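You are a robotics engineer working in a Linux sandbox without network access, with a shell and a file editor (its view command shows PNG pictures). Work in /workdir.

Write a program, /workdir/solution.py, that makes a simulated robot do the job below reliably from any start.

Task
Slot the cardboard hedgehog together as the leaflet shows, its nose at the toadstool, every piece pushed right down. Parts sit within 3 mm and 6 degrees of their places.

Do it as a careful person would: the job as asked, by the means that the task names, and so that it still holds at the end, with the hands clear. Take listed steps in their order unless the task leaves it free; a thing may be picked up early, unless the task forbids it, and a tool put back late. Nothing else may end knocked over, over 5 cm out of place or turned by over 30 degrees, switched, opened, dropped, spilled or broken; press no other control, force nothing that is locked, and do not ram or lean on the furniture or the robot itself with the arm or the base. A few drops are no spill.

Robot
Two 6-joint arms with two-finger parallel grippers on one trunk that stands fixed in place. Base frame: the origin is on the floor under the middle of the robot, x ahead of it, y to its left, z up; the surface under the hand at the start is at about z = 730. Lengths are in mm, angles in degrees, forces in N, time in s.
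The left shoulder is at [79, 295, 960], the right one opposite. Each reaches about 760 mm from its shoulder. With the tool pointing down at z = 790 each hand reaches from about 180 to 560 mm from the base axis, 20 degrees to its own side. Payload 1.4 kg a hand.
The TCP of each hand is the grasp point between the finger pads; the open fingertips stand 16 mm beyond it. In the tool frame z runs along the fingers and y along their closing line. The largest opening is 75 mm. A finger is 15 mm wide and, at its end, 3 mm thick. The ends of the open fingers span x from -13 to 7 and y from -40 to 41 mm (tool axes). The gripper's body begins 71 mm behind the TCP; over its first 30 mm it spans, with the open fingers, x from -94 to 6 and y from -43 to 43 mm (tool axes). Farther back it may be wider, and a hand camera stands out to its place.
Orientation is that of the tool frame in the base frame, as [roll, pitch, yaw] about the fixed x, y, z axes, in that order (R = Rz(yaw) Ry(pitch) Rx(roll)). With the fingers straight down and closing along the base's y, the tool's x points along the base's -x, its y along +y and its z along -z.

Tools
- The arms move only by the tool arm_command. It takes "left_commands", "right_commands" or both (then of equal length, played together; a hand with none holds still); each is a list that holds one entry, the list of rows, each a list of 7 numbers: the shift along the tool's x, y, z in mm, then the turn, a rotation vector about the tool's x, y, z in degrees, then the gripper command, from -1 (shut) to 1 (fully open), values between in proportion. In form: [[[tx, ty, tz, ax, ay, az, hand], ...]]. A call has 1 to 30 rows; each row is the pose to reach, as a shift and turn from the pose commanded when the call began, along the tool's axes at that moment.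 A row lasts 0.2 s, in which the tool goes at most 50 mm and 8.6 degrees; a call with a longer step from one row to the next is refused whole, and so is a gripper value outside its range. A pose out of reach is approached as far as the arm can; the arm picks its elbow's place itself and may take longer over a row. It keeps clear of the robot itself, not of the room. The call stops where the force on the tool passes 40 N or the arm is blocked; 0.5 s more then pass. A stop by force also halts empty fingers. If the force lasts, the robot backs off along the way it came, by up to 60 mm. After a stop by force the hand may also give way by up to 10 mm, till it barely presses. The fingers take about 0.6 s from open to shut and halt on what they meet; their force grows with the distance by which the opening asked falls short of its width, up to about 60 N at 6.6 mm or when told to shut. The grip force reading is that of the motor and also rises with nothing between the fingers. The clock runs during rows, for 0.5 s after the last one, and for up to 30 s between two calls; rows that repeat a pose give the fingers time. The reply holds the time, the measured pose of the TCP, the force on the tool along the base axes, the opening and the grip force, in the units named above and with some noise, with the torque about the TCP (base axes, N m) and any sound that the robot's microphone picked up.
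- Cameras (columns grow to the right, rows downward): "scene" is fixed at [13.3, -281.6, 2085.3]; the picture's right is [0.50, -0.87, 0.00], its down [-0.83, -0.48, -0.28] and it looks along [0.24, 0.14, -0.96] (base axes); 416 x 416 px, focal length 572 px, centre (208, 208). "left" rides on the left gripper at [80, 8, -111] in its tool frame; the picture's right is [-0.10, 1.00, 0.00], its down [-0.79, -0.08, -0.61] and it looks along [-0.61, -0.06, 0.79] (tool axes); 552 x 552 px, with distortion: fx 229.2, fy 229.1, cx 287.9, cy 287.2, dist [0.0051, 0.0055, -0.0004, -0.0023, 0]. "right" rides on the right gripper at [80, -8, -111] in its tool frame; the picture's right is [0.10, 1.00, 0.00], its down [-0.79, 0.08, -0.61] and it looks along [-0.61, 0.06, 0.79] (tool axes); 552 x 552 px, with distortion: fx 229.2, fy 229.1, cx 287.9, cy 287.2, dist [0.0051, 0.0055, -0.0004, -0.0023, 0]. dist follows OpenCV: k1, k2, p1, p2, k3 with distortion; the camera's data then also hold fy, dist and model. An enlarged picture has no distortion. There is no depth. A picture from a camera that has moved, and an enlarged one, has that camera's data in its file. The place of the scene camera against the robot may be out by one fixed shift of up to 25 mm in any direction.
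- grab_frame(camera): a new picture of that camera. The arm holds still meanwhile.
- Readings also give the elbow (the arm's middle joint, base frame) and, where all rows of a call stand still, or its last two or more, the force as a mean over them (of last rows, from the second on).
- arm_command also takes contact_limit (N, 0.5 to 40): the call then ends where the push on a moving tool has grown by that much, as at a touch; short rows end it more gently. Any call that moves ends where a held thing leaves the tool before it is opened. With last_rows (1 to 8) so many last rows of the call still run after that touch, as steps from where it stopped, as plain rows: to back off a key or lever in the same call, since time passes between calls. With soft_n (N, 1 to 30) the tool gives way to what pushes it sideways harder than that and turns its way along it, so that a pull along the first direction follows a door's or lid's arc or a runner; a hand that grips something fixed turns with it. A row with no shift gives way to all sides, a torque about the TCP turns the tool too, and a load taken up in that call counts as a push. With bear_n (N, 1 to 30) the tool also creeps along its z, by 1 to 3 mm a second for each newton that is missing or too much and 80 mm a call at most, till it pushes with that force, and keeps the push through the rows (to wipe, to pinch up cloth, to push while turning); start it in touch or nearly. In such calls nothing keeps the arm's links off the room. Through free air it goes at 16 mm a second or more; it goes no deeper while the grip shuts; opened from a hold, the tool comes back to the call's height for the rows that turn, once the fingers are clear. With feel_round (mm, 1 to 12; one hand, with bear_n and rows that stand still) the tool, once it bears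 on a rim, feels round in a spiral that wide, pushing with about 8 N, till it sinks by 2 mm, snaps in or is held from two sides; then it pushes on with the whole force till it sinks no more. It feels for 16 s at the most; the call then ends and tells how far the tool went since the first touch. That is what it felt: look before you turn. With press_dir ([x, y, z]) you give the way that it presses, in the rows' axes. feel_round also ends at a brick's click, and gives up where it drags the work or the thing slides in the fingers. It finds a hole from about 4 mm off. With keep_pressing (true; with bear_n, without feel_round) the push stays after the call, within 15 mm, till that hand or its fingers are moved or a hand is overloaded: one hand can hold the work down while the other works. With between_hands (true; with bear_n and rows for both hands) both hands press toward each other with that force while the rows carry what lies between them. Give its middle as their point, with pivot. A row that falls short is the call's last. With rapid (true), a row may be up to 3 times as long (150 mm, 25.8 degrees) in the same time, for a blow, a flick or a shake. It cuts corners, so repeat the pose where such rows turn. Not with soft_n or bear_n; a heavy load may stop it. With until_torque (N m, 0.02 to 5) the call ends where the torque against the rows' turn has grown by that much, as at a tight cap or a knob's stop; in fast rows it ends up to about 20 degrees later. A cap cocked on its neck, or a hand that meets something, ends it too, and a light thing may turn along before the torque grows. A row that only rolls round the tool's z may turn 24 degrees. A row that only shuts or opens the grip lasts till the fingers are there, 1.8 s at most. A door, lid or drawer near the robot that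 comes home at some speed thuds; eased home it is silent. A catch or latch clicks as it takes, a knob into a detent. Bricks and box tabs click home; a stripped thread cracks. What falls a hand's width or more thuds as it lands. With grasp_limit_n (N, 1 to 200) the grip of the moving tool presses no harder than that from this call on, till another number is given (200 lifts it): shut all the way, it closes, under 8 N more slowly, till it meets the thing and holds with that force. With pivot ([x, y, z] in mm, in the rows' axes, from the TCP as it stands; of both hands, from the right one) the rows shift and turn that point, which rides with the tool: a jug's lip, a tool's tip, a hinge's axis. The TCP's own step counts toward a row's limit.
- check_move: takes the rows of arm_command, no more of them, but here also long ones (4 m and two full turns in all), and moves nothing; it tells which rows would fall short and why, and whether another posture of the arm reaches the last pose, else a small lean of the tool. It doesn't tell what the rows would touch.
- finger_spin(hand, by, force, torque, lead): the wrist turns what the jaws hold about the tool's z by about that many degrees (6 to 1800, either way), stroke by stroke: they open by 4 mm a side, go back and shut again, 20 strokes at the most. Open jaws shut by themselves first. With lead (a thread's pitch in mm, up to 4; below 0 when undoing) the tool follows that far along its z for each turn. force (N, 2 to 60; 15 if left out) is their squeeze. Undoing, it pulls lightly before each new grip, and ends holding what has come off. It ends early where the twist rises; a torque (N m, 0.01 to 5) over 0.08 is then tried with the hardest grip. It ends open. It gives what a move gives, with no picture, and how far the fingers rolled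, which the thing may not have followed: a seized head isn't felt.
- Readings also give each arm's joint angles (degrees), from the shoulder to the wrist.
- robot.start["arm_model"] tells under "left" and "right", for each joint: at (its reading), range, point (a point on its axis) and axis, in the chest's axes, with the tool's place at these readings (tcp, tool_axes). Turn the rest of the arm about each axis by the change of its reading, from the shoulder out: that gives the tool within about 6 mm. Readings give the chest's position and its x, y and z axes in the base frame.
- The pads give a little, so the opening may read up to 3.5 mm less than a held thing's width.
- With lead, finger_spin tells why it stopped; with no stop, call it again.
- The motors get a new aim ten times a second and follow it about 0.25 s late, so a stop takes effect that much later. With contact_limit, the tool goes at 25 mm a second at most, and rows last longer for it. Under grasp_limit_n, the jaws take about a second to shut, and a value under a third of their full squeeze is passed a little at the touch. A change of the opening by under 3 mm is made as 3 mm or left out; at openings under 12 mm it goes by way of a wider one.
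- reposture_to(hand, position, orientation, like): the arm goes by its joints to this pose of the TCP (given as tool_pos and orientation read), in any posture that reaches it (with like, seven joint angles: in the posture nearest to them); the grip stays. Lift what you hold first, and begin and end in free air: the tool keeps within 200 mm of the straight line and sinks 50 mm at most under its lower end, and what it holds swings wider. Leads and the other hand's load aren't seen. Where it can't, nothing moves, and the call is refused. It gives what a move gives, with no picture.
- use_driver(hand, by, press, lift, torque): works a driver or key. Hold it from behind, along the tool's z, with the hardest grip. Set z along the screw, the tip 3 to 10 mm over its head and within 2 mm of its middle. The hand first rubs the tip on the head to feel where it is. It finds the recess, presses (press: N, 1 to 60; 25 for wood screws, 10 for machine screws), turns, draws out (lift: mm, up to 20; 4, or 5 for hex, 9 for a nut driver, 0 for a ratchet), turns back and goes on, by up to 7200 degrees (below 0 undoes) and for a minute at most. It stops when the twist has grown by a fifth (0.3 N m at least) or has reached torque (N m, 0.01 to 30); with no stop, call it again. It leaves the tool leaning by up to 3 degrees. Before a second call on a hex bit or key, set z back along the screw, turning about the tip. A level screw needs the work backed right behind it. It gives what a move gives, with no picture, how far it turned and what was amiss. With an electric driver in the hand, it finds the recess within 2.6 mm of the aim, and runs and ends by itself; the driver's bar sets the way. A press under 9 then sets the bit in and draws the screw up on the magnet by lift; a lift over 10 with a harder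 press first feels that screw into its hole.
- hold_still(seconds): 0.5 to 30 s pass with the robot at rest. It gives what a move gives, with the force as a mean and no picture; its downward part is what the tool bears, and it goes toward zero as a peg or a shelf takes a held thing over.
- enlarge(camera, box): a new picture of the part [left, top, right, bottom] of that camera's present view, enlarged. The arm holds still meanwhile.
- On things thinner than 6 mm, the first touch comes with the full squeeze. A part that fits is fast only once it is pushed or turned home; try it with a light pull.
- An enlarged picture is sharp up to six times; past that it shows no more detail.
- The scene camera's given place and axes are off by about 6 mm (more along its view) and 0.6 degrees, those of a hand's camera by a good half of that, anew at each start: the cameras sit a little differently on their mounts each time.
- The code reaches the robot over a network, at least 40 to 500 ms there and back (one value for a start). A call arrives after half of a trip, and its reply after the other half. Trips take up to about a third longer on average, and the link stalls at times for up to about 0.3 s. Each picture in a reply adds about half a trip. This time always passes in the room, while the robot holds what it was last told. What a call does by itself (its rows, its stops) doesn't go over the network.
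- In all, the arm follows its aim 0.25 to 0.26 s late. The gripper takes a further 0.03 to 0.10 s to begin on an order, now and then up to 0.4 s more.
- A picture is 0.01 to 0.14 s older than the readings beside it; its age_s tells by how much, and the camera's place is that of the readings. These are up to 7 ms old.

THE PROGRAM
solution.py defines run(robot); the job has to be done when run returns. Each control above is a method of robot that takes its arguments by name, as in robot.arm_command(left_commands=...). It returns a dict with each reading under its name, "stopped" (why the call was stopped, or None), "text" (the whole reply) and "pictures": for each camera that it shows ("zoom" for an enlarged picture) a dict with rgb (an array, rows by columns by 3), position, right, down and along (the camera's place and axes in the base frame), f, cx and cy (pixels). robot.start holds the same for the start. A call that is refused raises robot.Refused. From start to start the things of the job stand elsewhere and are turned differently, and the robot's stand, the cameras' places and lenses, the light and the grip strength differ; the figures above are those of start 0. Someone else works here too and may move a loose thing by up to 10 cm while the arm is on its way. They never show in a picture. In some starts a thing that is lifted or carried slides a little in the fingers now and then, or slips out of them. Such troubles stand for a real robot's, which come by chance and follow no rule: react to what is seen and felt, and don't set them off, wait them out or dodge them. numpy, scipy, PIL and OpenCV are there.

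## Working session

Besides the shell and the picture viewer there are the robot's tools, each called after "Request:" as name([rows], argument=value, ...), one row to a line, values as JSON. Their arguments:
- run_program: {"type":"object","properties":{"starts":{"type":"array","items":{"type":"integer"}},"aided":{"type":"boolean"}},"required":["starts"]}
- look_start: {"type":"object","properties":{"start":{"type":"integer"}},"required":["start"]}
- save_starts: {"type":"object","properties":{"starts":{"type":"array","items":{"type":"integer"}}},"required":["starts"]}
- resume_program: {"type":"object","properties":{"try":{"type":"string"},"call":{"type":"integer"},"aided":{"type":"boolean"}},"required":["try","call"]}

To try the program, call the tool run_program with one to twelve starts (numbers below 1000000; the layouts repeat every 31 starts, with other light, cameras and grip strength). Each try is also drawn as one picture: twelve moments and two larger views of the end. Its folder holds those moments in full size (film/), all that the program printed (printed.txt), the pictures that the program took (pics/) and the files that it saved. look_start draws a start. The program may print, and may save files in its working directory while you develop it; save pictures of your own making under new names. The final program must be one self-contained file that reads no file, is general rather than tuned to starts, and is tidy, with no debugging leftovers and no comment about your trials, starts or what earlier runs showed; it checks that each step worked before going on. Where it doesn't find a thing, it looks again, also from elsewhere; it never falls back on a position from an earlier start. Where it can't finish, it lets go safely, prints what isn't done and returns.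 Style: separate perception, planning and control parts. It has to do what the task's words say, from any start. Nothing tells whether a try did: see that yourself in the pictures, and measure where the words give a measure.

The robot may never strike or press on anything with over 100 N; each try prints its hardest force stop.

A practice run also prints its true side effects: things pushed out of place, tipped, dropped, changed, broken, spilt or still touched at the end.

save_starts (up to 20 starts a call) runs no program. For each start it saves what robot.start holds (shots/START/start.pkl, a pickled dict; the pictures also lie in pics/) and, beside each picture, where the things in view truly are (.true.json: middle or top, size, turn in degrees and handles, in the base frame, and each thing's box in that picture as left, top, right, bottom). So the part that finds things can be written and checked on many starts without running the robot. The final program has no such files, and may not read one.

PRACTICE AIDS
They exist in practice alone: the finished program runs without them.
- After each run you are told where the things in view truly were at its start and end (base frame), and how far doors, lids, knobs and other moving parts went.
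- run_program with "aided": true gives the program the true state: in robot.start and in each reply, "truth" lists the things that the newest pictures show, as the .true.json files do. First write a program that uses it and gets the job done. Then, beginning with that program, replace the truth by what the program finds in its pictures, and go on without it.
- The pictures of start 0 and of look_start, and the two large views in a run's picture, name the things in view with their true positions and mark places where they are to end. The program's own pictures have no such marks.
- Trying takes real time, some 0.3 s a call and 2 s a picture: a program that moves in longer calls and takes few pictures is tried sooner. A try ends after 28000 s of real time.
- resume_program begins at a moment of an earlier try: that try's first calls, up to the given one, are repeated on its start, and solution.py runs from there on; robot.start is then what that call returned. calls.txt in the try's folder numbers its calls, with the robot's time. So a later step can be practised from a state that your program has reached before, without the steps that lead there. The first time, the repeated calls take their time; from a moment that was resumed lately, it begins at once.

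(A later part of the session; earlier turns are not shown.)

```bash
cd /workdir && cat runs/016_start5/printed.txt | head -300
```

```text
left look [5.6 1.  1.6 0.6 2.3 0.1] [221 221] [820 587] [-0.34  0.14 -0.03] [0.06 0.07 0.03]
left look [ 0.8  1.8 -0.7  0.3  0.3 -0. ] [261 259] [626 516] [-0.25  0.02 -0.02] [0.03 0.04 0.02]
[-0.66  2.92  1.14  0.   -0.1   0.29] 0.9941860465116279
right look [ 2.7 -1.9 -1.7 -1.  -0.  -1.6] [250 250] [753 636] [-0.2 -0.   0. ] [0.05 0.05 0.03]
right look [-1.7  0.6  0.5  0.   0.3  0. ] [251 247] [641 588] [-0.09 -0.    0.02] [0.03 0.04 0.02]
[ 2.79  4.41  0.05 -0.61 -0.02  0.02] 0.9476744186046512
CK 0 call 17
===== leg arch left 22.3 [ 2.  0. 43.] [ 0.17  0.   -0.98]
post right [-77. -85. 222.] [ 0.34  0.59 -0.73] [ 18.   0. 112.  33.  62. -35.]
left look [ 0.6 -2.9  1.9 -0.4 -0.3 -0.3] [63 63] [320 283] [-0.02  0.09 -0.01] [0.07 0.06 0.04]
measure leg arch [-0.1 -0.1  0.1  0.   0.1  0.1] [0.1  0.05 0.2  0.11 0.23 0.07] [0.56]
left look [ 0.7  0.  -0.1 -0.  -0.  -0. ] [30 30] [273 248] [ 0.04  0.14 -0.02] [0.09 0.08 0.05]
left look [ 0.3  0.6  0.2  0.1 -0.   0.1] [26 26] [272 248] [ 0.05  0.16 -0.03] [0.09 0.09 0.05]
took [-0.5  0.5 -1.2 -0.   0.1  0.1] 3.9
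right look [0.9 4.2 1.6 0.3 0.1 0.1] [238 213] [264 258] [-0.03 -0.01  0.  ] [0.03 0.04 0.02]
left look [-1.4  0.7 -2.2  0.3  0.2  0. ] [248 243] [396 334] [-0.08 -0.1   0.  ] [0.02 0.04 0.01]
  at [-3.5  0.7 25.9  0.5  0.2 -0. ] [-1.3, 1.0, 0.1]
measure leg arch [ 0.  -0.   0.3  0.  -0.1  0.1] [0.02 0.02 0.03 0.04 0.05 0.04] [0.87 0.78]
left look [ 0.4 -0.6  0.2  0.1 -0.1 -0.1] [246 246] [361 288] [-0.08 -0.17 -0.01] [0.02 0.04 0.01]
  at [ 0.  -1.4 14.9 -7.6  0.2  0.1] [2.1, -0.7, 0.3]
  steered [-0.1  1.4  5.7 -8.2  0.2  0.1] [-6.1, 3.1, -0.6]
  steered [-1.1 -0.5 -0.5  0.1  0.   0.2] [-7.1, 4.8, 2.5]
  steered [-0.8  0.1 -0.9 -0.1  0.3  0. ] [-2.1, 1.3, 6.6]
left look [ 0.2  0.7  0.9 -0.3 -0.1  0.1] [213 213] [264 233] [-0.13 -0.12  0.02] [0.02 0.04 0.02]
  at [-0.2  0.2  0.2 -0.4  0.1  0.1] [-2.1, 1.3, 6.6]
  steered [-0.6 -1.4  1.3  0.3 -0.1 -0.2] [-4.4, 3.5, 0.6]
right look [-0.  0.  0.  0.  0.  0.] [193 193] [280 273] [-0.07  0.08  0.02] [0.03 0.04 0.02]
measure leg arch [ 0.1  0.2 -0.1 -0.1 -0.  -0.2] [0.11 0.2  0.16 0.11 0.06 0.09] [0.88]
===== leg arch right 22.6 [ 2.  0. 43.] [ 0.17  0.   -0.98]
post left [-39.  79. 222.] [ 0.18 -0.66 -0.73] [ 29.  18.  91.  36.  62. -36.]
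right look [ 1.8  1.7  0.4  0.2 -0.1  0.3] [48 48] [385 374] [-0.05  0.03  0.03] [0.07 0.06 0.04]
measure leg arch [-0.  -0.2  0.1 -0.   0.2  0.1] [0.1  0.02 0.19 0.06 0.22 0.03] [0.73]
right look [ 0.4  0.3 -0.1  0.   0.  -0. ] [28 28] [308 297] [-0.03  0.02  0.03] [0.09 0.08 0.05]
right look [-0.1 -0.8 -0.  -0.   0.1 -0.1] [24 24] [315 303] [-0.02 -0.03  0.02] [0.1  0.08 0.05]
took [-0.6 -0.8 -1.5  0.1  0.  -0.1] 3.9
left look [-2.6  0.9 -0.1  0.5 -0.5  0. ] [191 163] [277 247] [-0.06  0.1   0.05] [0.03 0.08 0.02]
right look [-0.7 -1.1  0.4 -0.3  0.1 -0.1] [174 173] [405 392] [-0.06  0.12  0.02] [0.03 0.04 0.02]
  at [-1.4 -0.6 26.9 -0.5  0.2 -0. ] [0.3, -0.3, 0.7]
measure leg arch [ 0.   0.3  0.   0.2 -0.1  0.1] [0.02 0.03 0.03 0.04 0.05 0.05] [0.96 0.74]
right look [-0.6  1.4 -0.2 -0.2  0.   0.2] [171 171] [352 323] [-0.04  0.15  0.03] [0.02 0.04 0.02]
  at [-0.8  2.7 13.5  7.8  0.1  0.1] [3.2, 1.6, 0.0]
  steered [-0.  -1.4 10.1  8.7 -0.   0.2] [4.4, 2.4, 3.1]
  steered [-0.5 -1.8  8.9  8.  -0.1  0. ] [1.1, 1.6, 1.1]
  steered [-0.2 -3.   8.2  8.   0.2 -0. ] [3.8, 3.1, 1.5]
  steered [-1.  -0.2 -0.7  0.4  0.2  0. ] [-1.0, -0.6, 3.2]
  steered [-1.7  0.2 -1.5 -0.4  0.1  0.2] [-4.5, -2.1, 4.5]
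right look [ 0.8 -0.9  1.1  0.3 -0.2 -0.2] [120 120] [295 289] [-0.03 -0.19  0.02] [0.03 0.04 0.02]
  at [-0.3 -0.2  0.1 -0.1 -0.  -0.1] [-4.5, -2.1, 4.5]
  steered [ 0.6 -0.9  0.8  0.1 -0.  -0.1] [0.1, 0.2, 2.6]
left look [0.2 0.  0.1 0.  0.  0. ] [133 133] [428 355] [-0.08 -0.54 -0.01] [0.03 0.18 0.02]
measure leg arch [-0.4  0.7  0.5  0.3  0.1 -0.2] [0.06 0.21 0.15 0.15 0.06 0.12] [0.95]
CK 1 call 71
===== flank right 22.1 [-1.  0. 21.] [ 0.26  0.   -0.97]
post left [-65. 139. 256.] [ 0.34 -0.59 -0.73] [ 25.   3. 102.  36.  68. -26.]
right look [ 1.1  1.  -1.1 -0.2 -0.3 -0.1] [123 122] [225 215] [-0.11 -0.35  0.05] [0.04 0.14 0.03]
measure flank [ 0.4  0.2  0.2  0.1 -0.5 -0.2] [0.11 0.1  0.16 0.26 0.09 0.02] [0.59]
right look [-0.4  0.6  0.2  0.1  0.   0.2] [69 69] [176 165] [-0.09 -0.37  0.07] [0.04 0.15 0.03]
right look [-0.1  0.3 -0.1 -0.  -0.1  0.1] [80 80] [183 177] [-0.09 -0.27  0.09] [0.04 0.15 0.03]
took [-0.3  0.2 -0.9 -0.2 -0.1  0.1] 4.1
left look [-0.3  0.2 -0.1 -0.1 -0.1 -0. ] [186 133] [239 232] [-0.13 -0.34 -0.03] [0.03 0.03 0.02]
right look [-0.1  1.5 -0.8  0.1  0.1 -0. ] [142 142] [338 298] [-0.08 -0.34 -0.01] [0.04 0.08 0.02]
  at [ 1.6  0.5 38.3  0.   0.   0.1] [-0.9, -0.4, 0.1]
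measure flank [-0.2 -0.2  0.1 -0.   0.   0. ] [0.03 0.01 0.03 0.02 0.02 0.01] [0.61 0.71]
right look [ 0. -0. -0.  0. -0.  0.] [135 135] [310 280] [-0.06 -0.34  0.  ] [0.04 0.11 0.02]
  at [-0.7  0.8 27.   0.2  0.1  0.1] [0.4, 0.6, 0.1]
  steered [-0.2  0.4  5.9 -0.  -0.3 -0.3] [-0.5, 0.3, 0.0]
  steered [ 0.9  1.6 -1.7 -0.1  0.2  0.4] [-0.5, -0.2, 6.2]
right look [ 0.9 -1.7  1.1  0.2 -0.1 -0.2] [118 118] [278 247] [-0.11 -0.34  0.02] [0.04 2.   0.03]
  at [ 0.1  0.2  0.1 -0.4 -0.   0.1] [-0.5, -0.2, 6.2]
  steered [-1.1 -0.7  1.   0.  -0.1  0.1] [0.0, -0.3, 1.9]
left look [-0.1  0.1 -0.1 -0.  -0.   0. ] [148 148] [275 261] [-0.12 -0.33 -0.02] [0.03 0.03 0.02]
measure flank [-0.1 -0.5 -0.2 -0.1 -0.1  0.1] [0.11 0.07 0.1  0.05 0.04 0.02] [0.65]
===== flank right 22.3 [-1.  0. 21.] [ 0.17  0.   -0.98]
post left [-51. 154. 257.] [ 0.18 -0.66 -0.73] [ 19.  10.  91.  48.  56. -46.]
right look [ 0.5 -0.8 -0.4 -0.1  0.1 -0. ] [100 100] [287 265] [-0.13 -0.29  0.04] [0.04 0.08 0.03]
measure flank [ 0.1 -0.3  0.4 -0.2 -0.1 -0.1] [0.07 0.02 0.14 0.05 0.13 0.02] [0.48]
right look [-0.3  0.4 -0.3 -0.  -0.   0.1] [99 99] [230 220] [-0.13 -0.24  0.08] [0.04 0.1  0.03]
right look [-0.1  0.1  0.5 -0.   0.   0.1] [98 98] [253 239] [-0.1  -0.23  0.07] [0.04 0.11 0.03]
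took [-0.1  0.1 -0.8 -0.2 -0.1 -0.2] 4.2
left look [-0.  -0.7  0.9 -0.  -0.   0.1] [193 193] [319 299] [-0.05 -0.37  0.01] [0.03 0.03 0.02]
right look [-0.9  1.4 -0.8  0.   0.1  0. ] [130 130] [413 391] [-0.07 -0.36  0.02] [0.04 0.08 0.02]
  at [ 1.   0.2 40.4 -0.2  0.2 -0.2] [-1.9, -1.2, -0.6]
measure flank [-0.1  0.5 -0.3  0.3  0.  -0. ] [0.03 0.01 0.06 0.03 0.04 0.01] [0.48 0.67]
right look [ 0.2 -0.1 -0.  -0.  -0.   0. ] [130 130] [405 373] [-0.08 -0.34  0.02] [0.04 0.11 0.02]
  at [-0.5 -1.1 28.5 -0.2 -0.1 -0.2] [-0.6, 0.7, 0.3]
  steered [1.  0.4 5.9 0.2 0.1 0.2] [-0.1, -0.5, 0.9]
  steered [ 1.   1.8 -1.9  0.3  0.2  0.1] [-0.4, -0.7, 8.3]
right look [ 0.7 -1.9  0.9  0.1 -0.1 -0.2] [110 110] [318 287] [-0.1  -0.34  0.03] [0.04 2.   0.03]
  at [ 0.3  0.5 -0.4 -0.1 -0.  -0.1] [-0.4, -0.7, 8.3]
  steered [-0.5 -0.3  0.3  0.  -0.1  0. ] [-1.5, -0.3, 1.4]
left look [ 0.   0.1 -0.1 -0.   0.   0. ] [193 193] [311 292] [-0.05 -0.35  0.  ] [0.03 0.03 0.02]
measure flank [-0.5 -0.4  0.2 -0.3  0.4 -0.1] [0.25 0.06 0.18 0.05 0.11 0.03] [0.59]
CK 2 call 121
===== brown rib left 21.5 [ 6.  0. 44.] [ 0.5   0.   -0.87]
post right [ -40. -160.  290.] [ 0.18  0.66 -0.73] [  2.  15.  77.  72.  49. -69.]
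left look [ 0.9  0.6 -1.2 -0.1  0.   0. ] [114 114] [661 479] [-0.35 -0.34 -0.01] [0.06 0.07 0.03]
measure brown rib [-0.  -0.5  0.1 -0.3  0.1 -0.1] [0.07 0.07 0.12 0.08 0.15 0.08] [0.88]
left look [ 0.2 -0.  -0.1 -0.  -0.  -0. ] [102  97] [542 345] [-0.59 -0.42 -0.02] [0.08 0.1  0.04]
left look [ 0.3  0.1 -0.1  0.  -0.   0. ] [105 100] [511 339] [-0.76 -0.42 -0.04] [0.08 0.11 0.04]
took [-1.9  0.2 -1.1 -0.1  0.1 -0.1] 4.5
right look [-0.1  2.   1.1  0.2  0.   0.2] [166 118] [259 252] [-0.07 -0.42  0.  ] [0.03 1.01 0.02]
left look [-0.7  0.6 -2.   0.2  0.2  0. ] [102 102] [121 110] [-0.08 -0.48  0.01] [0.05 0.09 0.02]
  at [-3.   0.5 43.9  0.1  0.2 -0.2] [-1.7, 1.8, -0.7]
measure brown rib [-0.   0.   0.5  0.3 -0.1  0. ] [0.02 0.03 0.02 0.03 0.02 0.02] [0.57 0.52]
left look [-1.3 -0.8 -0.   0.   0.1 -0.3] [107 107] [120 106] [-0.05 -0.41  0.  ] [0.04 0.07 0.02]
  at [-2.1 -1.  34.9  0.1  0.3 -0.3] [1.0, -1.6, 1.0]
  steered [0.3 1.8 5.3 0.1 0.  0.4] [0.5, -0.8, -0.2]
  steered [-1.6  1.4 -2.8 -0.1  0.7 -0.4] [0.9, -1.1, 8.6]
left look [ 1.2  0.1  1.7 -0.1 -0.2  0.2] [113 113] [114 104] [-0.01 -0.4   0.01] [0.04 0.07 0.02]
  at [-0.1  1.4 -0.2 -0.2  0.4 -0.3] [0.9, -1.1, 8.6]
  steered [ 0.2 -0.2  1.7 -0.2 -0.4  0.1] [0.3, -1.2, 1.1]
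right look [-0. -0.  0.  0.  0. -0.] [98 98] [240 232] [-0.04 -0.17 -0.01] [0.03 0.17 0.02]
measure brown rib [ 0.1  1.9 -1.3  0.1  0.2  0.2] [0.03 0.12 0.09 0.05 0.04 0.05] [0.63]
===== brown rib right 21.7 [ 8.  0. 45.] [ 0.26  0.   -0.97]
post left [-76.  98. 291.] [ 0.34 -0.59 -0.73] [ 32.   5.  92.  41.  72. -21.]
right look [-1.3 -0.4  0.4  0.2 -0.1  0.2] [69 69] [509 441] [-0.09 -0.36 -0.02] [0.07 0.1  0.04]
measure brown rib [-0.1 -0.2  0.3  0.   0.1 -0. ] [0.07 0.02 0.12 0.03 0.13 0.02] [0.63]
right look [ 0.  -0.2  0.2 -0.  -0.  -0.2] [40 40] [322 290] [-0.16 -0.4  -0.02] [0.08 0.1  0.05]
right look [ 0.1  0.3  0.  -0.   0.   0.1] [50 43] [291 267] [-0.21 -0.42 -0.02] [0.09 0.1  0.06]
took [-0.3  0.1 -0.7 -0.1  0.1 -0.1] 4.4
left look [-1.1  0.  -0.2  0.1  0.  -0.1] [106 101] [208 197] [-0.1   3.36 -0.02] [0.03 0.13 0.02]
right look [-0.4 -0.5 -1.2 -0.3  0.4 -0.1] [160 103] [413 399] [-0.03  3.36  0.  ] [0.03 0.16 0.01]
  at [-1.9 -4.9 45.1 -0.6  0.2  0.1] [-1.1, -1.1, 0.2]
measure brown rib [ 0.   0.1 -0.   0.2 -0.1 -0.1] [0.02 0.02 0.03 0.03 0.03 0.03] [0.52 0.64]
right look [ 0.1 -0.3  0.1 -0.  -0.  -0. ] [118  81] [374 357] [-0.02  3.36  0.01] [0.03 0.17 0.01]
  at [-1.4  1.1 34.5  0.   0.1  0. ] [-2.2, -0.6, -0.3]
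  steered [ 1.  -0.6 13.7  0.3 -0.4  0.2] [4.9, 2.2, 3.8]
  steered [ 0.3  0.5 13.8  0.1  0.1  0.1] [2.5, 0.2, 2.7]
  steered [ 0.1  1.  11.8  0.2 -0.5  0.2] [0.6, -0.5, 13.0]
right look [ 0.1 -0.4  1.6  0.1 -0.3 -0. ] [102 102] [252 248] [-0.  -0.2  0. ] [0.03 0.06 0.01]
  at [ 0.5  4.8 13.8  0.3 -0.7  0.1] [0.6, -0.5, 13.0]
  steered [ 1.6  3.6 15.4  0.1 -0.2 -0.3] [-1.7, -1.5, 2.6]
RETRY
left look [-0.2  0.3 -0.  -0.  -0.   0. ] [68 68] [209 202] [-0.1  -0.33 -0.03] [0.04 0.25 0.02]
right look [-0.5  1.5 -1.5 -0.2  0.3  0.2] [163 141] [383 370] [ 0.01 -0.28  0.01] [0.02 0.06 0.01]
  at [ 0.8  5.2 42.9 -0.   0.1 -0.2] [-0.2, -0.2, -0.9]
measure brown rib [ 0.  -0.  -0.2 -0.1  0.  -0. ] [0.02 0.02 0.03 0.03 0.02 0.03] [0.57 0.6 ]
right look [-0.4  0.3 -0.4  0.   0.   0.1] [119 119] [375 356] [ 0.01 -0.24  0.01] [0.03 0.05 0.01]
  at [-0.8 -0.4 32.7  0.   0.3 -0.2] [1.7, 1.2, -0.3]
  steered [-0.3  0.5  7.7 -0.3 -0.2  0.4] [-1.1, -0.4, 1.3]
  steered [-1.4 -0.5 -1.9  0.1  0.2 -0.2] [0.8, 0.8, 8.2]
right look [ 0.4 -0.2  1.1  0.1 -0.2 -0.1] [98 98] [252 244] [ 0.03 -0.21  0.01] [0.03 0.06 0.01]
  at [-0.4 -0.6 -0.4  0.2  0.1 -0.4] [0.8, 0.8, 8.2]
  steered [-0.5  0.4  0.4  0.  -0.2  0.3] [0.4, 1.7, 2.4]
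left look [0.2 0.  0.  0.  0.  0. ] [98 98] [208 194] [-0.09 -0.33 -0.02] [0.03 0.14 0.02]
measure brown rib [ 1.3 -2.7  0.8 -1.6 -2.  -0.1] [0.08 0.16 0.13 0.12 0.1  0.13] [0.32]
CK 3 call 183
===== red rib left 21.0 [-6.  0. 50.] [ 0.42  0.   -0.91]
post right [ -76. -120.  287.] [ 0.34  0.59 -0.73] [ 11.  -1.  98.  51.  59. -41.]
left look [ 0.4  0.5 -0.2 -0.5 -0.3 -0.1] [111  97] [693 483] [-0.18 -0.12  0.01] [0.07 0.1  0.04]
measure red rib [-0.1 -0.4  0.2 -0.4  0.1 -0.1] [0.1  0.06 0.16 0.09 0.24 0.07] [0.9]
left look [ 0.7  0.3  0.4  0.1 -0.1  0.2] [101  89] [601 408] [-0.28 -0.03  0.03] [0.08 0.09 0.05]
left look [ 0.  -0.4  0.1 -0.   0.1 -0.1] [104  82] [587 400] [-0.36  0.08  0.05] [0.09 0.09 0.05]
took [-0.9  0.8 -0.3  0.2 -0.   0.4] 4.3
right look [-0.4  1.2  0.4  0.1  0.  -0. ] [108  99] [206 201] [-0.02 -0.36 -0.01] [0.03 0.13 0.02]
left look [-0.   0.6 -1.9  0.5  0.4  0.2] [115 114] [265 243] [-0.06 -0.37  0.  ] [0.03 0.06 0.01]
  at [-2.8  2.7 41.8  0.7  0.4  0.5] [5.7, -4.9, 2.0]
measure red rib [-0.1  0.3 -0.2  0.   0.1  0.3] [0.03 0.04 0.03 0.06 0.03 0.04] [0.75 0.54]
left look [-1.5 -0.9 -0.2  0.  -0.  -0.2] [117 117] [245 218] [-0.06 -0.37  0.  ] [0.03 0.05 0.01]
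  at [-1.6  0.4 32.7  0.1  0.2 -0.3] [6.3, -6.0, 2.3]
  steered [-0.3  1.6  4.2  0.1  0.2  0.3] [0.8, -0.4, 0.1]
  steered [-3.4  0.  -3.3 -0.   0.2 -0.5] [0.1, -0.4, 7.1]
left look [ 1.8  1.1  1.6 -0.1 -0.3  0.2] [116 116] [224 206] [-0.06 -0.42  0.  ] [0.03 0.06 0.02]
  at [-0.8  1.2 -0.7 -0.2 -0.1 -0.3] [0.1, -0.4, 7.1]
  steered [-0.2  0.5  1.1  0.2 -0.5  0.1] [1.1, -0.7, 3.1]
right look [ 0.1 -0.1  0.2 -0.   0.  -0. ] [108 107] [202 195] [-0.02 -0.38 -0.01] [0.03 0.12 0.02]
measure red rib [-0.5  1.7 -1.3  0.1  0.3  0. ] [0.08 0.17 0.17 0.16 0.09 0.12] [0.69]
===== red rib right 22.2 [ 1.  0. 47.] [ 0.17  0.   -0.98]
post left [-76.  75. 287.] [ 0.34 -0.59 -0.73] [ 36.   7.  90.  40.  74. -18.]
right look [-0.8 -1.7 -0.   0.1 -0.1 -0.1] [101 101] [736 661] [-0.14 -0.29 -0.  ] [0.05 0.12 0.03]
measure red rib [-0.1 -0.1  0.2 -0.   0.1 -0. ] [0.07 0.02 0.14 0.03 0.14 0.02] [0.7]
right look [ 0.2 -0.  -0.1 -0.  -0.  -0. ] [80 80] [612 561] [-0.18 -0.26 -0.  ] [0.06 0.12 0.04]
right look [-0.2  0.5  0.1 -0.  -0.   0.1] [78 78] [581 539] [-0.18 -0.23  0.01] [0.06 0.13 0.04]
took [-0.8  0.6 -1.2 -0.1 -0.1  0.2] 4.4
left look [-1.7  0.2 -0.2  0.2  0.1 -0.2] [80 80] [219 205] [-0.07 -0.38 -0.02] [0.04 0.13 0.03]
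right look [ 0.3 -0.8 -1.  -0.1  0.3 -0.1] [143 141] [574 548] [-0.01 -0.28  0.01] [0.03 0.06 0.02]
  at [-1.8  0.3 45.8 -0.2  0.5  0.1] [-0.5, 0.0, 0.2]
measure red rib [ 0.3  0.1 -0.5 -0.  -0.1 -0.1] [0.02 0.02 0.02 0.03 0.03 0.03] [0.65 0.71]
right look [-0.7  1.4  0.  -0.1  0.   0.2] [136 134] [547 529] [-0.   -0.28  0.01] [0.03 0.05 0.02]
  at [-0.4  0.7 34.4 -0.1  0.2  0.2] [1.2, 0.4, 0.7]
  steered [ 0.3 -1.2  7.8 -0.1  0.1 -0.4] [-0.7, 0.2, -0.2]
  steered [-0.9 -1.  -1.8  0.1  0.4  0. ] [1.6, -0.5, 8.4]
right look [-0.1 -0.   1.3  0.2 -0.1 -0. ] [99 99] [438 423] [ 0.   -0.21  0.  ] [0.03 0.06 0.02]
  at [-0.5 -0.7 -0.5  0.3  0.3 -0. ] [1.6, -0.5, 8.4]
  steered [-0.8  0.8  0.7  0.1 -0.2  0. ] [2.4, 0.8, 2.6]
left look [ 0.1 -0.   0.1  0.   0.   0. ] [75 73] [230 212] [-0.05 -0.38 -0.02] [0.04 0.2  0.03]
measure red rib [-0.1 -1.6 -1.1 -0.5  0.1 -0.5] [0.09 0.19 0.17 0.15 0.1  0.13] [0.71]
CK 4 call 233
===== orange rib left 21.3 [-1.  0. 44.] [ 0.64  0.   -0.77]
post right [ -39. -114.  282.] [ 0.18  0.66 -0.73] [  9.  14.  81.  63.  51. -60.]
left look [-0.2  0.2  0.1 -0.2 -0.1 -0.3] [58 58] [201 151] [-0.06 -0.26  0.  ] [0.06 0.06 0.03]
measure orange rib [ 0.  -0.2  0.1 -0.1  0.   0. ] [0.16 0.02 0.18 0.05 0.23 0.03] [0.7]
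left look [ 1.1  1.2  0.1  0.  -0.   0.2] [62 53] [225 172] [-0.02 -0.24  0.01] [0.07 0.05 0.03]
left look [-0.1  0.3 -0.2 -0.   0.   0. ] [66 53] [230 172] [ 0.01 -0.25  0.02] [0.07 0.05 0.03]
took [-1.8  0.1 -0.4  0.3 -0.1 -0.3] 4.3
right look [ 0.5  1.8  0.3  0.   0.1 -0.1] [43 43] [293 290] [-0.   -0.48 -0.01] [0.05 0.16 0.03]
left look [ 0.2 -0.8 -1.1  0.3  0.1  0. ] [68 68] [81 61] [ 0.03 -0.6  -0.  ] [0.07 0.11 0.02]
  at [-1.3 -0.6 45.6  0.3  0.2 -0.1] [-3.3, 4.5, -1.7]
measure orange rib [-0.3 -0.2  0.2 -0.1 -0.1  0.2] [0.02 0.02 0.02 0.04 0.03 0.03] [0.7  0.67]
left look [-1.2 -1.   0.3 -0.   0.  -0.2] [86 86] [66 53] [ 0.08 -0.69 -0.  ] [0.07 0.09 0.02]
  at [-1.3 -1.1 34.6  0.1  0.1 -0.4] [0.4, -0.4, 0.5]
  steered [ 1.3 -0.3 11.4 -0.3 -0.3  0.2] [0.3, -0.3, 1.7]
  steered [-2.9  0.5  2.8  0.2  0.7 -0.1] [1.3, -2.2, 0.0]
  steered [-4.2 -1.7 -2.8 -0.2  0.1 -0.1] [0.7, -1.3, 8.8]
left look [ 2.1  1.5  0.4  0.  -0.7  0.4] [104 104] [89 74] [-0.05 -0.63  0.01] [0.04 0.07 0.02]
  at [-0.9  0.5 -0.2 -0.2 -0.6  0.3] [0.7, -1.3, 8.8]
  steered [ 0.9  1.2  1.2  0.1 -0.2 -0. ] [-4.2, 5.1, 1.2]
right look [-0.1 -0.1 -0.1  0.  -0.  -0. ] [39 39] [300 300] [-0.01 -0.47 -0.  ] [0.05 0.22 0.03]
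measure orange rib [-0.4  2.  -0.9  0.6 -0.1 -0.4] [0.06 0.21 0.17 0.23 0.1  0.16] [0.81]
===== orange rib right 22.0 [ 5.  0. 40.] [ 0.17  0.   -0.98]
post left [-77.  52. 281.] [ 0.34 -0.59 -0.73] [ 39.  10.  88.  39.  76. -15.]
right look [-0.9 -0.  -0.3  0.2  0.1  0.2] [65 65] [453 439] [ 0.02 -0.28  0.  ] [0.06 0.05 0.03]
measure orange rib [-0.1 -0.2  0.2  0.   0.2  0. ] [0.08 0.02 0.15 0.04 0.15 0.03] [0.66]
right look [ 0.3 -1.4  0.  -0.   0.  -0.3] [52 52] [402 386] [ 0.06 -0.24 -0.  ] [0.07 0.04 0.03]
right look [-0.1 -0.2 -0.  -0.  -0.   0. ] [50 50] [409 394] [ 0.09 -0.21 -0.02] [0.08 0.04 0.04]
took [ 0.   0.7  0.7 -0.1 -0.   0.1] 4.4
left look [-2.3  0.7 -0.   0.5  0.3 -0.2] [57 55] [248 221] [-0.12 -0.29 -0.02] [0.05 0.16 0.03]
right look [ 0.2  0.4 -0.4 -0.2  0.1  0. ] [129 125] [595 571] [ 0.01 -0.21  0.01] [0.03 0.05 0.02]
  at [-1.   1.2 43.6 -0.2  0.2 -0.1] [8.1, 2.4, 1.1]
measure orange rib [ 0.1 -0.1 -0.3 -0.2  0.  -0.2] [0.02 0.02 0.02 0.04 0.03 0.04] [0.71 0.63]
right look [-0.5  1.4  0.3 -0.  -0.   0.2] [127 124] [576 557] [ 0.02 -0.2   0.01] [0.03 0.05 0.02]
  at [-0.8  1.3 34.9 -0.   0.3  0.3] [0.3, 0.5, -0.7]
  steered [ 0.5 -1.5  8.  -0.2 -0.1 -0.4] [-0.1, -0.3, 0.7]
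  steered [-1.3 -2.7 -2.7  0.1  0.6  0.1] [-1.5, -0.5, 6.9]
right look [ 0.3 -0.9  0.8  0.1 -0.1 -0.1] [67 67] [505 490] [ 0.01 -0.15  0.01] [0.03 0.06 0.02]
  at [-0.7 -3.5 -1.4  0.2  0.4 -0.1] [-1.5, -0.5, 6.9]
  steered [-0.9 -3.   0.   0.1 -0.1  0. ] [-2.2, -0.4, 0.2]
RETRY
left look [ 0.2  0.3 -0.  -0.   0.   0. ] [37 37] [238 215] [-0.1  -0.36 -0.02] [0.05 0.36 0.04]
right look [-0.1  0.1 -1.  -0.1  0.1 -0. ] [128 127] [598 575] [ 0.01 -0.2   0.01] [0.03 0.05 0.02]
  at [-1.5 -2.5 42.3 -0.1  0.3  0. ] [0.2, 0.4, -0.2]
measure orange rib [0.  0.1 0.  0.2 0.  0. ] [0.02 0.02 0.02 0.04 0.03 0.04] [0.73 0.61]
right look [ 0.2 -0.9  0.4  0.  -0.  -0.1] [124 119] [569 555] [ 0.02 -0.19  0.01] [0.03 0.05 0.02]
  at [ 1.  -0.8 36.3 -0.1 -0.2 -0.1] [-0.7, -0.9, 0.5]
  steered [-0.9  1.1  6.7 -0.1  0.1  0.4] [0.4, 0.7, 1.2]
  steered [-1.1 -0.6 -1.7 -0.   0.1 -0.3] [0.8, 0.7, 8.0]
right look [-0.2  0.6  0.7  0.  -0.1  0.1] [64 64] [506 493] [ 0.01 -0.18  0.  ] [0.03 0.07 0.02]
  at [-0.9  0.3 -0.9  0.   0.1 -0.3] [0.8, 0.7, 8.0]
  steered [-0.8  0.7  0.5  0.1  0.   0.2] [-0.3, 0.4, 0.1]
left look [ 0.2  0.1 -0.  -0.   0.  -0. ] [55 53] [244 224] [-0.09 -0.52 -0.04] [0.05 0.19 0.03]
measure orange rib [-0.3 -0.4 -1.4  0.1  0.3  0.1] [0.1  0.22 0.2  0.15 0.12 0.14] [0.7]
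CK 5 call 295
===== yellow rib left 21.0 [ 1.  0. 32.] [ 0.26  0.   -0.97]
post right [-75. -76. 279.] [ 0.34  0.59 -0.73] [ 19.   1.  99.  45.  63. -34.]
left look [-0.1 -1.1  1.1 -0.3 -0.2 -0. ] [79 79] [395 325] [-0.08 -0.22 -0.  ] [0.06 0.05 0.03]
measure yellow rib [-0.1 -0.4  0.  -0.3  0.1 -0. ] [0.11 0.06 0.21 0.14 0.25 0.09] [0.84]
left look [ 0.3  0.1 -0.3 -0.   0.   0.1] [57 57] [335 294] [-0.02 -0.19  0.02] [0.07 0.05 0.03]
left look [0.7 1.4 0.1 0.  0.  0.2] [56 56] [338 294] [ 0.03 -0.17  0.04] [0.07 0.05 0.03]
took [-1.   0.8 -1.2 -0.   0.1  0.2] 4.4
right look [-0.9  1.2 -0.4 -0.   0.1  0.1] [73 72] [225 223] [-0.04 -0.3   0.  ] [0.05 0.1  0.03]
left look [-0.4  0.3 -1.6  0.2  0.1  0. ] [104 104] [459 406] [-0.1  -0.31  0.01] [0.03 0.06 0.02]
  at [ 0.1 -0.9 42.9  0.3 -0.1  0.2] [1.2, 1.0, 0.3]
measure yellow rib [-1.3  0.1  0.3  0.2  0.2  0.2] [0.03 0.03 0.03 0.06 0.04 0.05] [0.81 0.7 ]
left look [-1.1 -1.2  0.1  0.   0.  -0.2] [102 100] [443 391] [-0.08 -0.33  0.  ] [0.03 0.05 0.02]
  at [-1.7 -1.2 32.8  0.1  0.3 -0.1] [1.1, -2.1, 0.5]
  steered [ 0.2  1.1  4.9  0.2 -0.  -0.1] [0.2, -0.9, -0.2]
  steered [-1.9  2.6 -3.2 -0.   0.7  0.4] [-1.7, 0.6, 6.5]
left look [ 0.9  0.4  1.5 -0.1 -0.3  0.1] [84 84] [350 313] [-0.08 -0.4   0.  ] [0.03 0.07 0.02]
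  at [-0.7  3.  -1.1 -0.2  0.4  0.5] [-1.7, 0.6, 6.5]
  steered [-0.3  1.5  1.2 -0.2 -0.4 -0.2] [1.3, -0.5, 2.8]
RETRY
right look [ 0.1 -0.2  0.1 -0.   0.  -0. ] [57 57] [225 222] [-0.03 -0.32  0.  ] [0.05 0.13 0.03]
left look [-0.3  0.1 -1.5  0.1  0.3  0. ] [108 104] [465 403] [-0.08 -0.35  0.  ] [0.03 0.06 0.02]
  at [-1.2  2.7 40.7 -0.1 -0.  -0.5] [0.6, -0.1, 1.3]
measure yellow rib [ 0.   0.1 -0.1  0.2  0.   0.1] [0.03 0.03 0.03 0.06 0.04 0.05] [0.83 0.65]
left look [ 0.3  0.6 -0.  -0.   0.   0.1] [102 101] [415 369] [-0.08 -0.32  0.  ] [0.03 0.05 0.01]
  at [ 1.2 -1.1 33.8 -0.1 -0.1 -0. ] [5.3, -4.7, 0.5]
  steered [-0.6  0.1  5.2  0.1  0.2  0. ] [0.2, -0.1, 0.2]
  steered [-1.7  2.1 -3.   0.4  0.2 -0.4] [0.4, -0.4, 8.2]
left look [ 0.3  0.2  1.3 -0.  -0.2  0. ] [86 85] [348 317] [-0.08 -0.35  0.01] [0.03 0.06 0.02]
  at [-0.9  2.2 -1.   0.3 -0.  -0.3] [0.4, -0.4, 8.2]
  steered [ 0.2  2.9  0.8 -0.2 -0.2  0.4] [-3.0, 2.0, 1.1]
right look [-0. -0.  0.  0.  0. -0.] [73 72] [227 226] [-0.03 -0.33 -0.  ] [0.05 0.1  0.03]
measure yellow rib [-0.5  1.3 -0.7  0.1 -0.1 -0. ] [0.11 0.24 0.22 0.16 0.14 0.15] [0.7]
===== yellow rib right 21.9 [ 6.  0. 33.] [ 0.17  0.   -0.98]
post left [-39.  44. 277.] [ 0.17 -0.66 -0.73] [ 33.  22.  72.  48.  63. -32.]
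right look [ 0.  -0.7  0.3  0.1 -0.2  0.1] [59 59] [632 573] [-0.1  -0.35 -0.01] [0.06 0.1  0.04]
measure yellow rib [-0.1 -0.1  0.1  0.1  0.1  0. ] [0.09 0.02 0.16 0.06 0.19 0.04] [0.65]
right look [ 0.  -1.  -0.1 -0.  -0.  -0.2] [46 46] [510 469] [-0.12 -0.35 -0.02] [0.07 0.13 0.04]
right look [ 0.   0.4  0.  -0.  -0.   0.1] [45 45] [483 452] [-0.12 -0.35 -0.01] [0.08 0.15 0.05]
took [-0.3  0.3 -0.4  0.1  0.   0.3] 4.4
left look [-0.4 -0.2 -0.7  0.3  0.  -0.2] [4 4] [159 146] [ 0.05 -0.35  0.  ] [0.63 1.01 0.31]
right look [-0.  -0.1 -0.7 -0.2  0.3 -0.1] [93 91] [634 600] [ 0.02 -0.22 -0.  ] [0.03 0.06 0.02]
  at [-1.6  0.1 45.9 -0.   0.1 -0.2] [-2.8, -1.8, -0.9]
measure yellow rib [ 0.2 -0.1 -0.  -0.2 -0.1 -0.2] [0.02 0.03 0.03 0.05 0.04 0.05] [0.79 0.65]
right look [-0.3  1.2  0.2 -0.1  0.   0.2] [86 82] [597 563] [ 0.03 -0.19  0.01] [0.03 0.05 0.02]
  at [ 0.2  0.6 35.  -0.1 -0.1 -0.1] [-0.9, 0.4, 0.7]
  steered [ 0.5  0.1  7.4  0.2  0.  -0.1] [0.5, -0.6, 0.7]
  steered [-1.4 -0.6 -3.5 -0.4  0.4  0.1] [-0.7, -0.1, 6.2]
right look [ 0.5 -1.1  0.6  0.  -0.1 -0.2] [66 65] [537 511] [ 0.02 -0.14 -0.01] [0.04 0.06 0.03]
  at [-0.7 -2.1 -2.6 -0.4  0.3 -0.1] [-0.7, -0.1, 6.2]
  steered [ 0.7 -3.2 -1.6  0.1 -0.4 -0.1] [-0.7, -0.4, 0.7]
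left look [-0.2 -0.   0.1  0.  -0.   0. ] [4 4] [149 142] [ 0.04 -0.14 -0.01] [0.63 1.   0.3 ]
measure yellow rib [-0.  -1.6 -1.1  0.4 -0.3  0.5] [0.08 0.31 0.25 0.26 0.18 0.23] [0.83]
CK 6 call 356
===== nose right 21.4 [ 6.  0. 22.] [ 0.71  0.   -0.71]
post left [-41. 271. 255.] [ 0.17 -0.66 -0.73] [ -0.  12.  88.  64.  49. -69.]
right look [-1.6  0.7 -0.3  0.1  0.2  0.3] [46 35] [272 240] [ 0.28 -0.05 -0.09] [0.15 0.05 0.07]
measure nose [ 0.   0.   0.2  0.1 -0.  -0. ] [0.25 0.04 0.17 0.12 0.3  0.09] [0.93]
right look [ 0.2  0.5  0.1 -0.   0.   0.1] [51 44] [286 208] [ 0.31 -0.11 -0.1 ] [0.11 0.05 0.05]
```

```bash
cd /workdir && tail -n +300 runs/016_start5/printed.txt | head -150; ls runs/016_start5
```

```text
right look [ 0.2  0.5  0.1 -0.   0.   0.1] [51 44] [286 208] [ 0.31 -0.11 -0.1 ] [0.11 0.05 0.05]
right look [ 0.3 -0.8 -0.1  0.  -0.  -0.1] [51 44] [286 205] [ 0.35 -0.14 -0.1 ] [0.1  0.05 0.04]
took [-0.9 -0.5 -0.4 -0.1 -0.2  0.2] 4.3
left look [ 0.8 -0.5  1.  -0.4 -0.2  0.1] [125 124] [230 217] [-0.05 -0.07 -0.03] [0.06 0.06 0.04]
right look [-0.6 -1.3 -1.4 -0.6  0.1 -0.1] [46 46] [176 161] [-0.04 -0.48 -0.02] [0.07 0.07 0.04]
  at [-2.1 -1.4 33.5 -0.6  0.2 -0.4] [-3.2, -4.3, 0.4]
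measure nose [ 0.1  0.3 -0.2  0.1 -0.   0.1] [0.03 0.04 0.04 0.13 0.16 0.1 ] [0.73 0.76]
right look [-1.4  0.9  0.4  0.   0.1  0.3] [59 59] [184 168] [-0.02 -0.71 -0.03] [0.08 0.06 0.03]
  at [-2.4  0.6 23.9 -0.1  0.4  0.2] [-0.5, 0.2, 0.1]
  steered [ 1.7 -0.8  6.9 -0.1 -0.4 -0. ] [-0.4, -0.1, 1.3]
  steered [-10.8  -0.9 -20.1   0.    3.2   0.8] [0.5, 1.5, 2.3]
right look [ 0.9  0.3 -0.3  0.3 -0.2 -0. ] [63 54] [242 206] [-0.44 -0.95  0.12] [0.07 0.07 0.04]
  at [ -9.1   0.1 -19.5   0.3   2.9   0.5] [0.5, 1.5, 2.3]
  steered [ -9.6   1.2 -22.    0.   -0.2   0.3] [0.1, 1.1, 0.3]
RETRY
left look [-0.2 -0.  -0.   0.  -0.   0. ] [119 119] [237 218] [-0.48 -0.65  0.1 ] [0.06 0.06 0.04]
right look [ 0.7 -1.5 -0.9 -0.4  0.1 -0.3] [72 72] [203 177] [-0.45 -0.94  0.12] [0.07 0.06 0.03]
  at [-9.9 -5.  26.6 -1.2  0.3 -0.1] [-0.6, -0.1, -1.7]
measure nose [ 0.  -0.1  0.1 -0.1 -0.1  0.1] [0.03 0.04 0.04 0.13 0.17 0.11] [0.71 0.58]
right look [-1.2  0.7  0.6  0.1  0.1  0.3] [53 53] [180 163] [-0.44 -1.19  0.11] [0.07 0.06 0.03]
  at [-0.5 -1.2 26.3 -0.4  0.2 -0.1] [-1.3, -1.2, 1.0]
  steered [ 2.4 -1.3  6.   0.2 -0.3 -0. ] [-5.1, -4.5, 2.1]
  steered [ -7.8   0.5 -18.6   0.4   2.9   0.9] [0.5, 0.8, 1.9]
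right look [ 0.4  0.8  0.1  0.2 -0.3  0. ] [60 54] [238 197] [-0.69 -1.25  0.26] [0.07 0.07 0.04]
  at [ -6.5   1.4 -17.5   0.6   2.6   0.6] [0.5, 0.8, 1.9]
  steered [ -3.4   6.1 -16.2   1.1  -0.9   0.1] [4.5, 4.4, -0.7]
RETRY
left look [-0.   0.2  0.  -0.  -0.   0. ] [117 117] [238 224] [-0.81 -1.13  0.21] [0.06 0.06 0.04]
right look [ 0.8 -1.7 -0.6 -0.4  0.2 -0.3] [66 66] [192 172] [-0.82 -1.44  0.2 ] [0.07 0.06 0.03]
  at [-5.  -2.3 24.6 -0.7  0.  -0.5] [2.4, 1.8, -1.9]
measure nose [-0.   0.1  0.2 -0.1  0.1  0.3] [0.04 0.05 0.05 0.17 0.18 0.14] [0.62 0.33]
right look [-1.4  0.8  0.4  0.1  0.1  0.3] [60 60] [186 165] [-0.82 -1.65  0.19] [0.08 0.06 0.03]
  at [-2.1 -2.3 24.1 -0.6  0.6  0.2] [-1.5, -0.3, 0.1]
  steered [-0.2  1.5  6.8  0.3 -0.3  0.1] [0.4, 0.8, 0.2]
  steered [ -9.9   1.2 -19.1  -0.7   2.3   0.9] [1.7, 1.8, 3.0]
right look [ 0.9  0.4  0.2  0.2 -0.3 -0.1] [59 54] [247 208] [-1.17 -1.96  0.35] [0.07 0.07 0.04]
  at [ -8.2   2.  -18.   -0.4   2.1   0.6] [1.7, 1.8, 3.0]
  steered [ -4.5   5.9 -16.7   1.   -0.9   0.1] [2.2, 1.1, 0.1]
RETRY
left look [ 0.  -0.  -0.1 -0.  -0.   0. ] [115 115] [236 223] [-1.27 -1.54  0.34] [0.07 0.06 0.04]
right look [ 0.6 -1.3 -0.8 -0.3  0.2 -0.2] [71 71] [203 178] [-1.24 -1.87  0.34] [0.07 0.06 0.03]
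  at [-6.6 -2.1 23.5 -0.7  0.  -0.3] [0.5, 0.0, -1.6]
measure nose [ 0.  -0.   0.2 -0.2 -0.   0.1] [0.04 0.05 0.05 0.16 0.18 0.13] [0.64 0.31]
right look [-1.3  0.8  0.5  0.1  0.1  0.2] [61 61] [189 168] [-1.22 -2.05  0.33] [0.07 0.06 0.03]
  at [-1.6 -1.9 22.8 -0.6  0.5  0.2] [2.0, 1.4, 0.9]
  steered [ 0.   1.2  7.   0.3 -0.3  0. ] [0.0, -0.7, 1.4]
  steered [ -9.4   1.7 -18.   -0.2   2.4   0.9] [2.8, 1.3, 2.7]
right look [ 1.3  0.2  0.4  0.2 -0.3 -0.1] [59 53] [244 200] [-1.25 -1.99  0.38] [0.07 0.07 0.04]
  at [ -7.9   1.8 -16.5  -0.    2.1   0.6] [2.8, 1.3, 2.7]
  steered [ -4.3   5.2 -14.9   0.8  -1.    0.2] [1.5, 0.3, 0.7]
RETRY
Traceback (most recent call last):
  File "solution.py", line 1232, in run
    Fitting(b,plan).run()
    ~~~~~~~~~~~~~~~~~~~^^
  File "solution.py", line 1157, in run
    raise Trouble(f"the {piece.name} won't go in")
<run_path>.Trouble: the nose won't go in
calls.txt
ck_0.pkl
ck_1.pkl
ck_2.pkl
ck_3.pkl
ck_4.pkl
ck_5.pkl
ck_6.pkl
film
film.png
out.pkl
pics
printed.txt
solution.py
```

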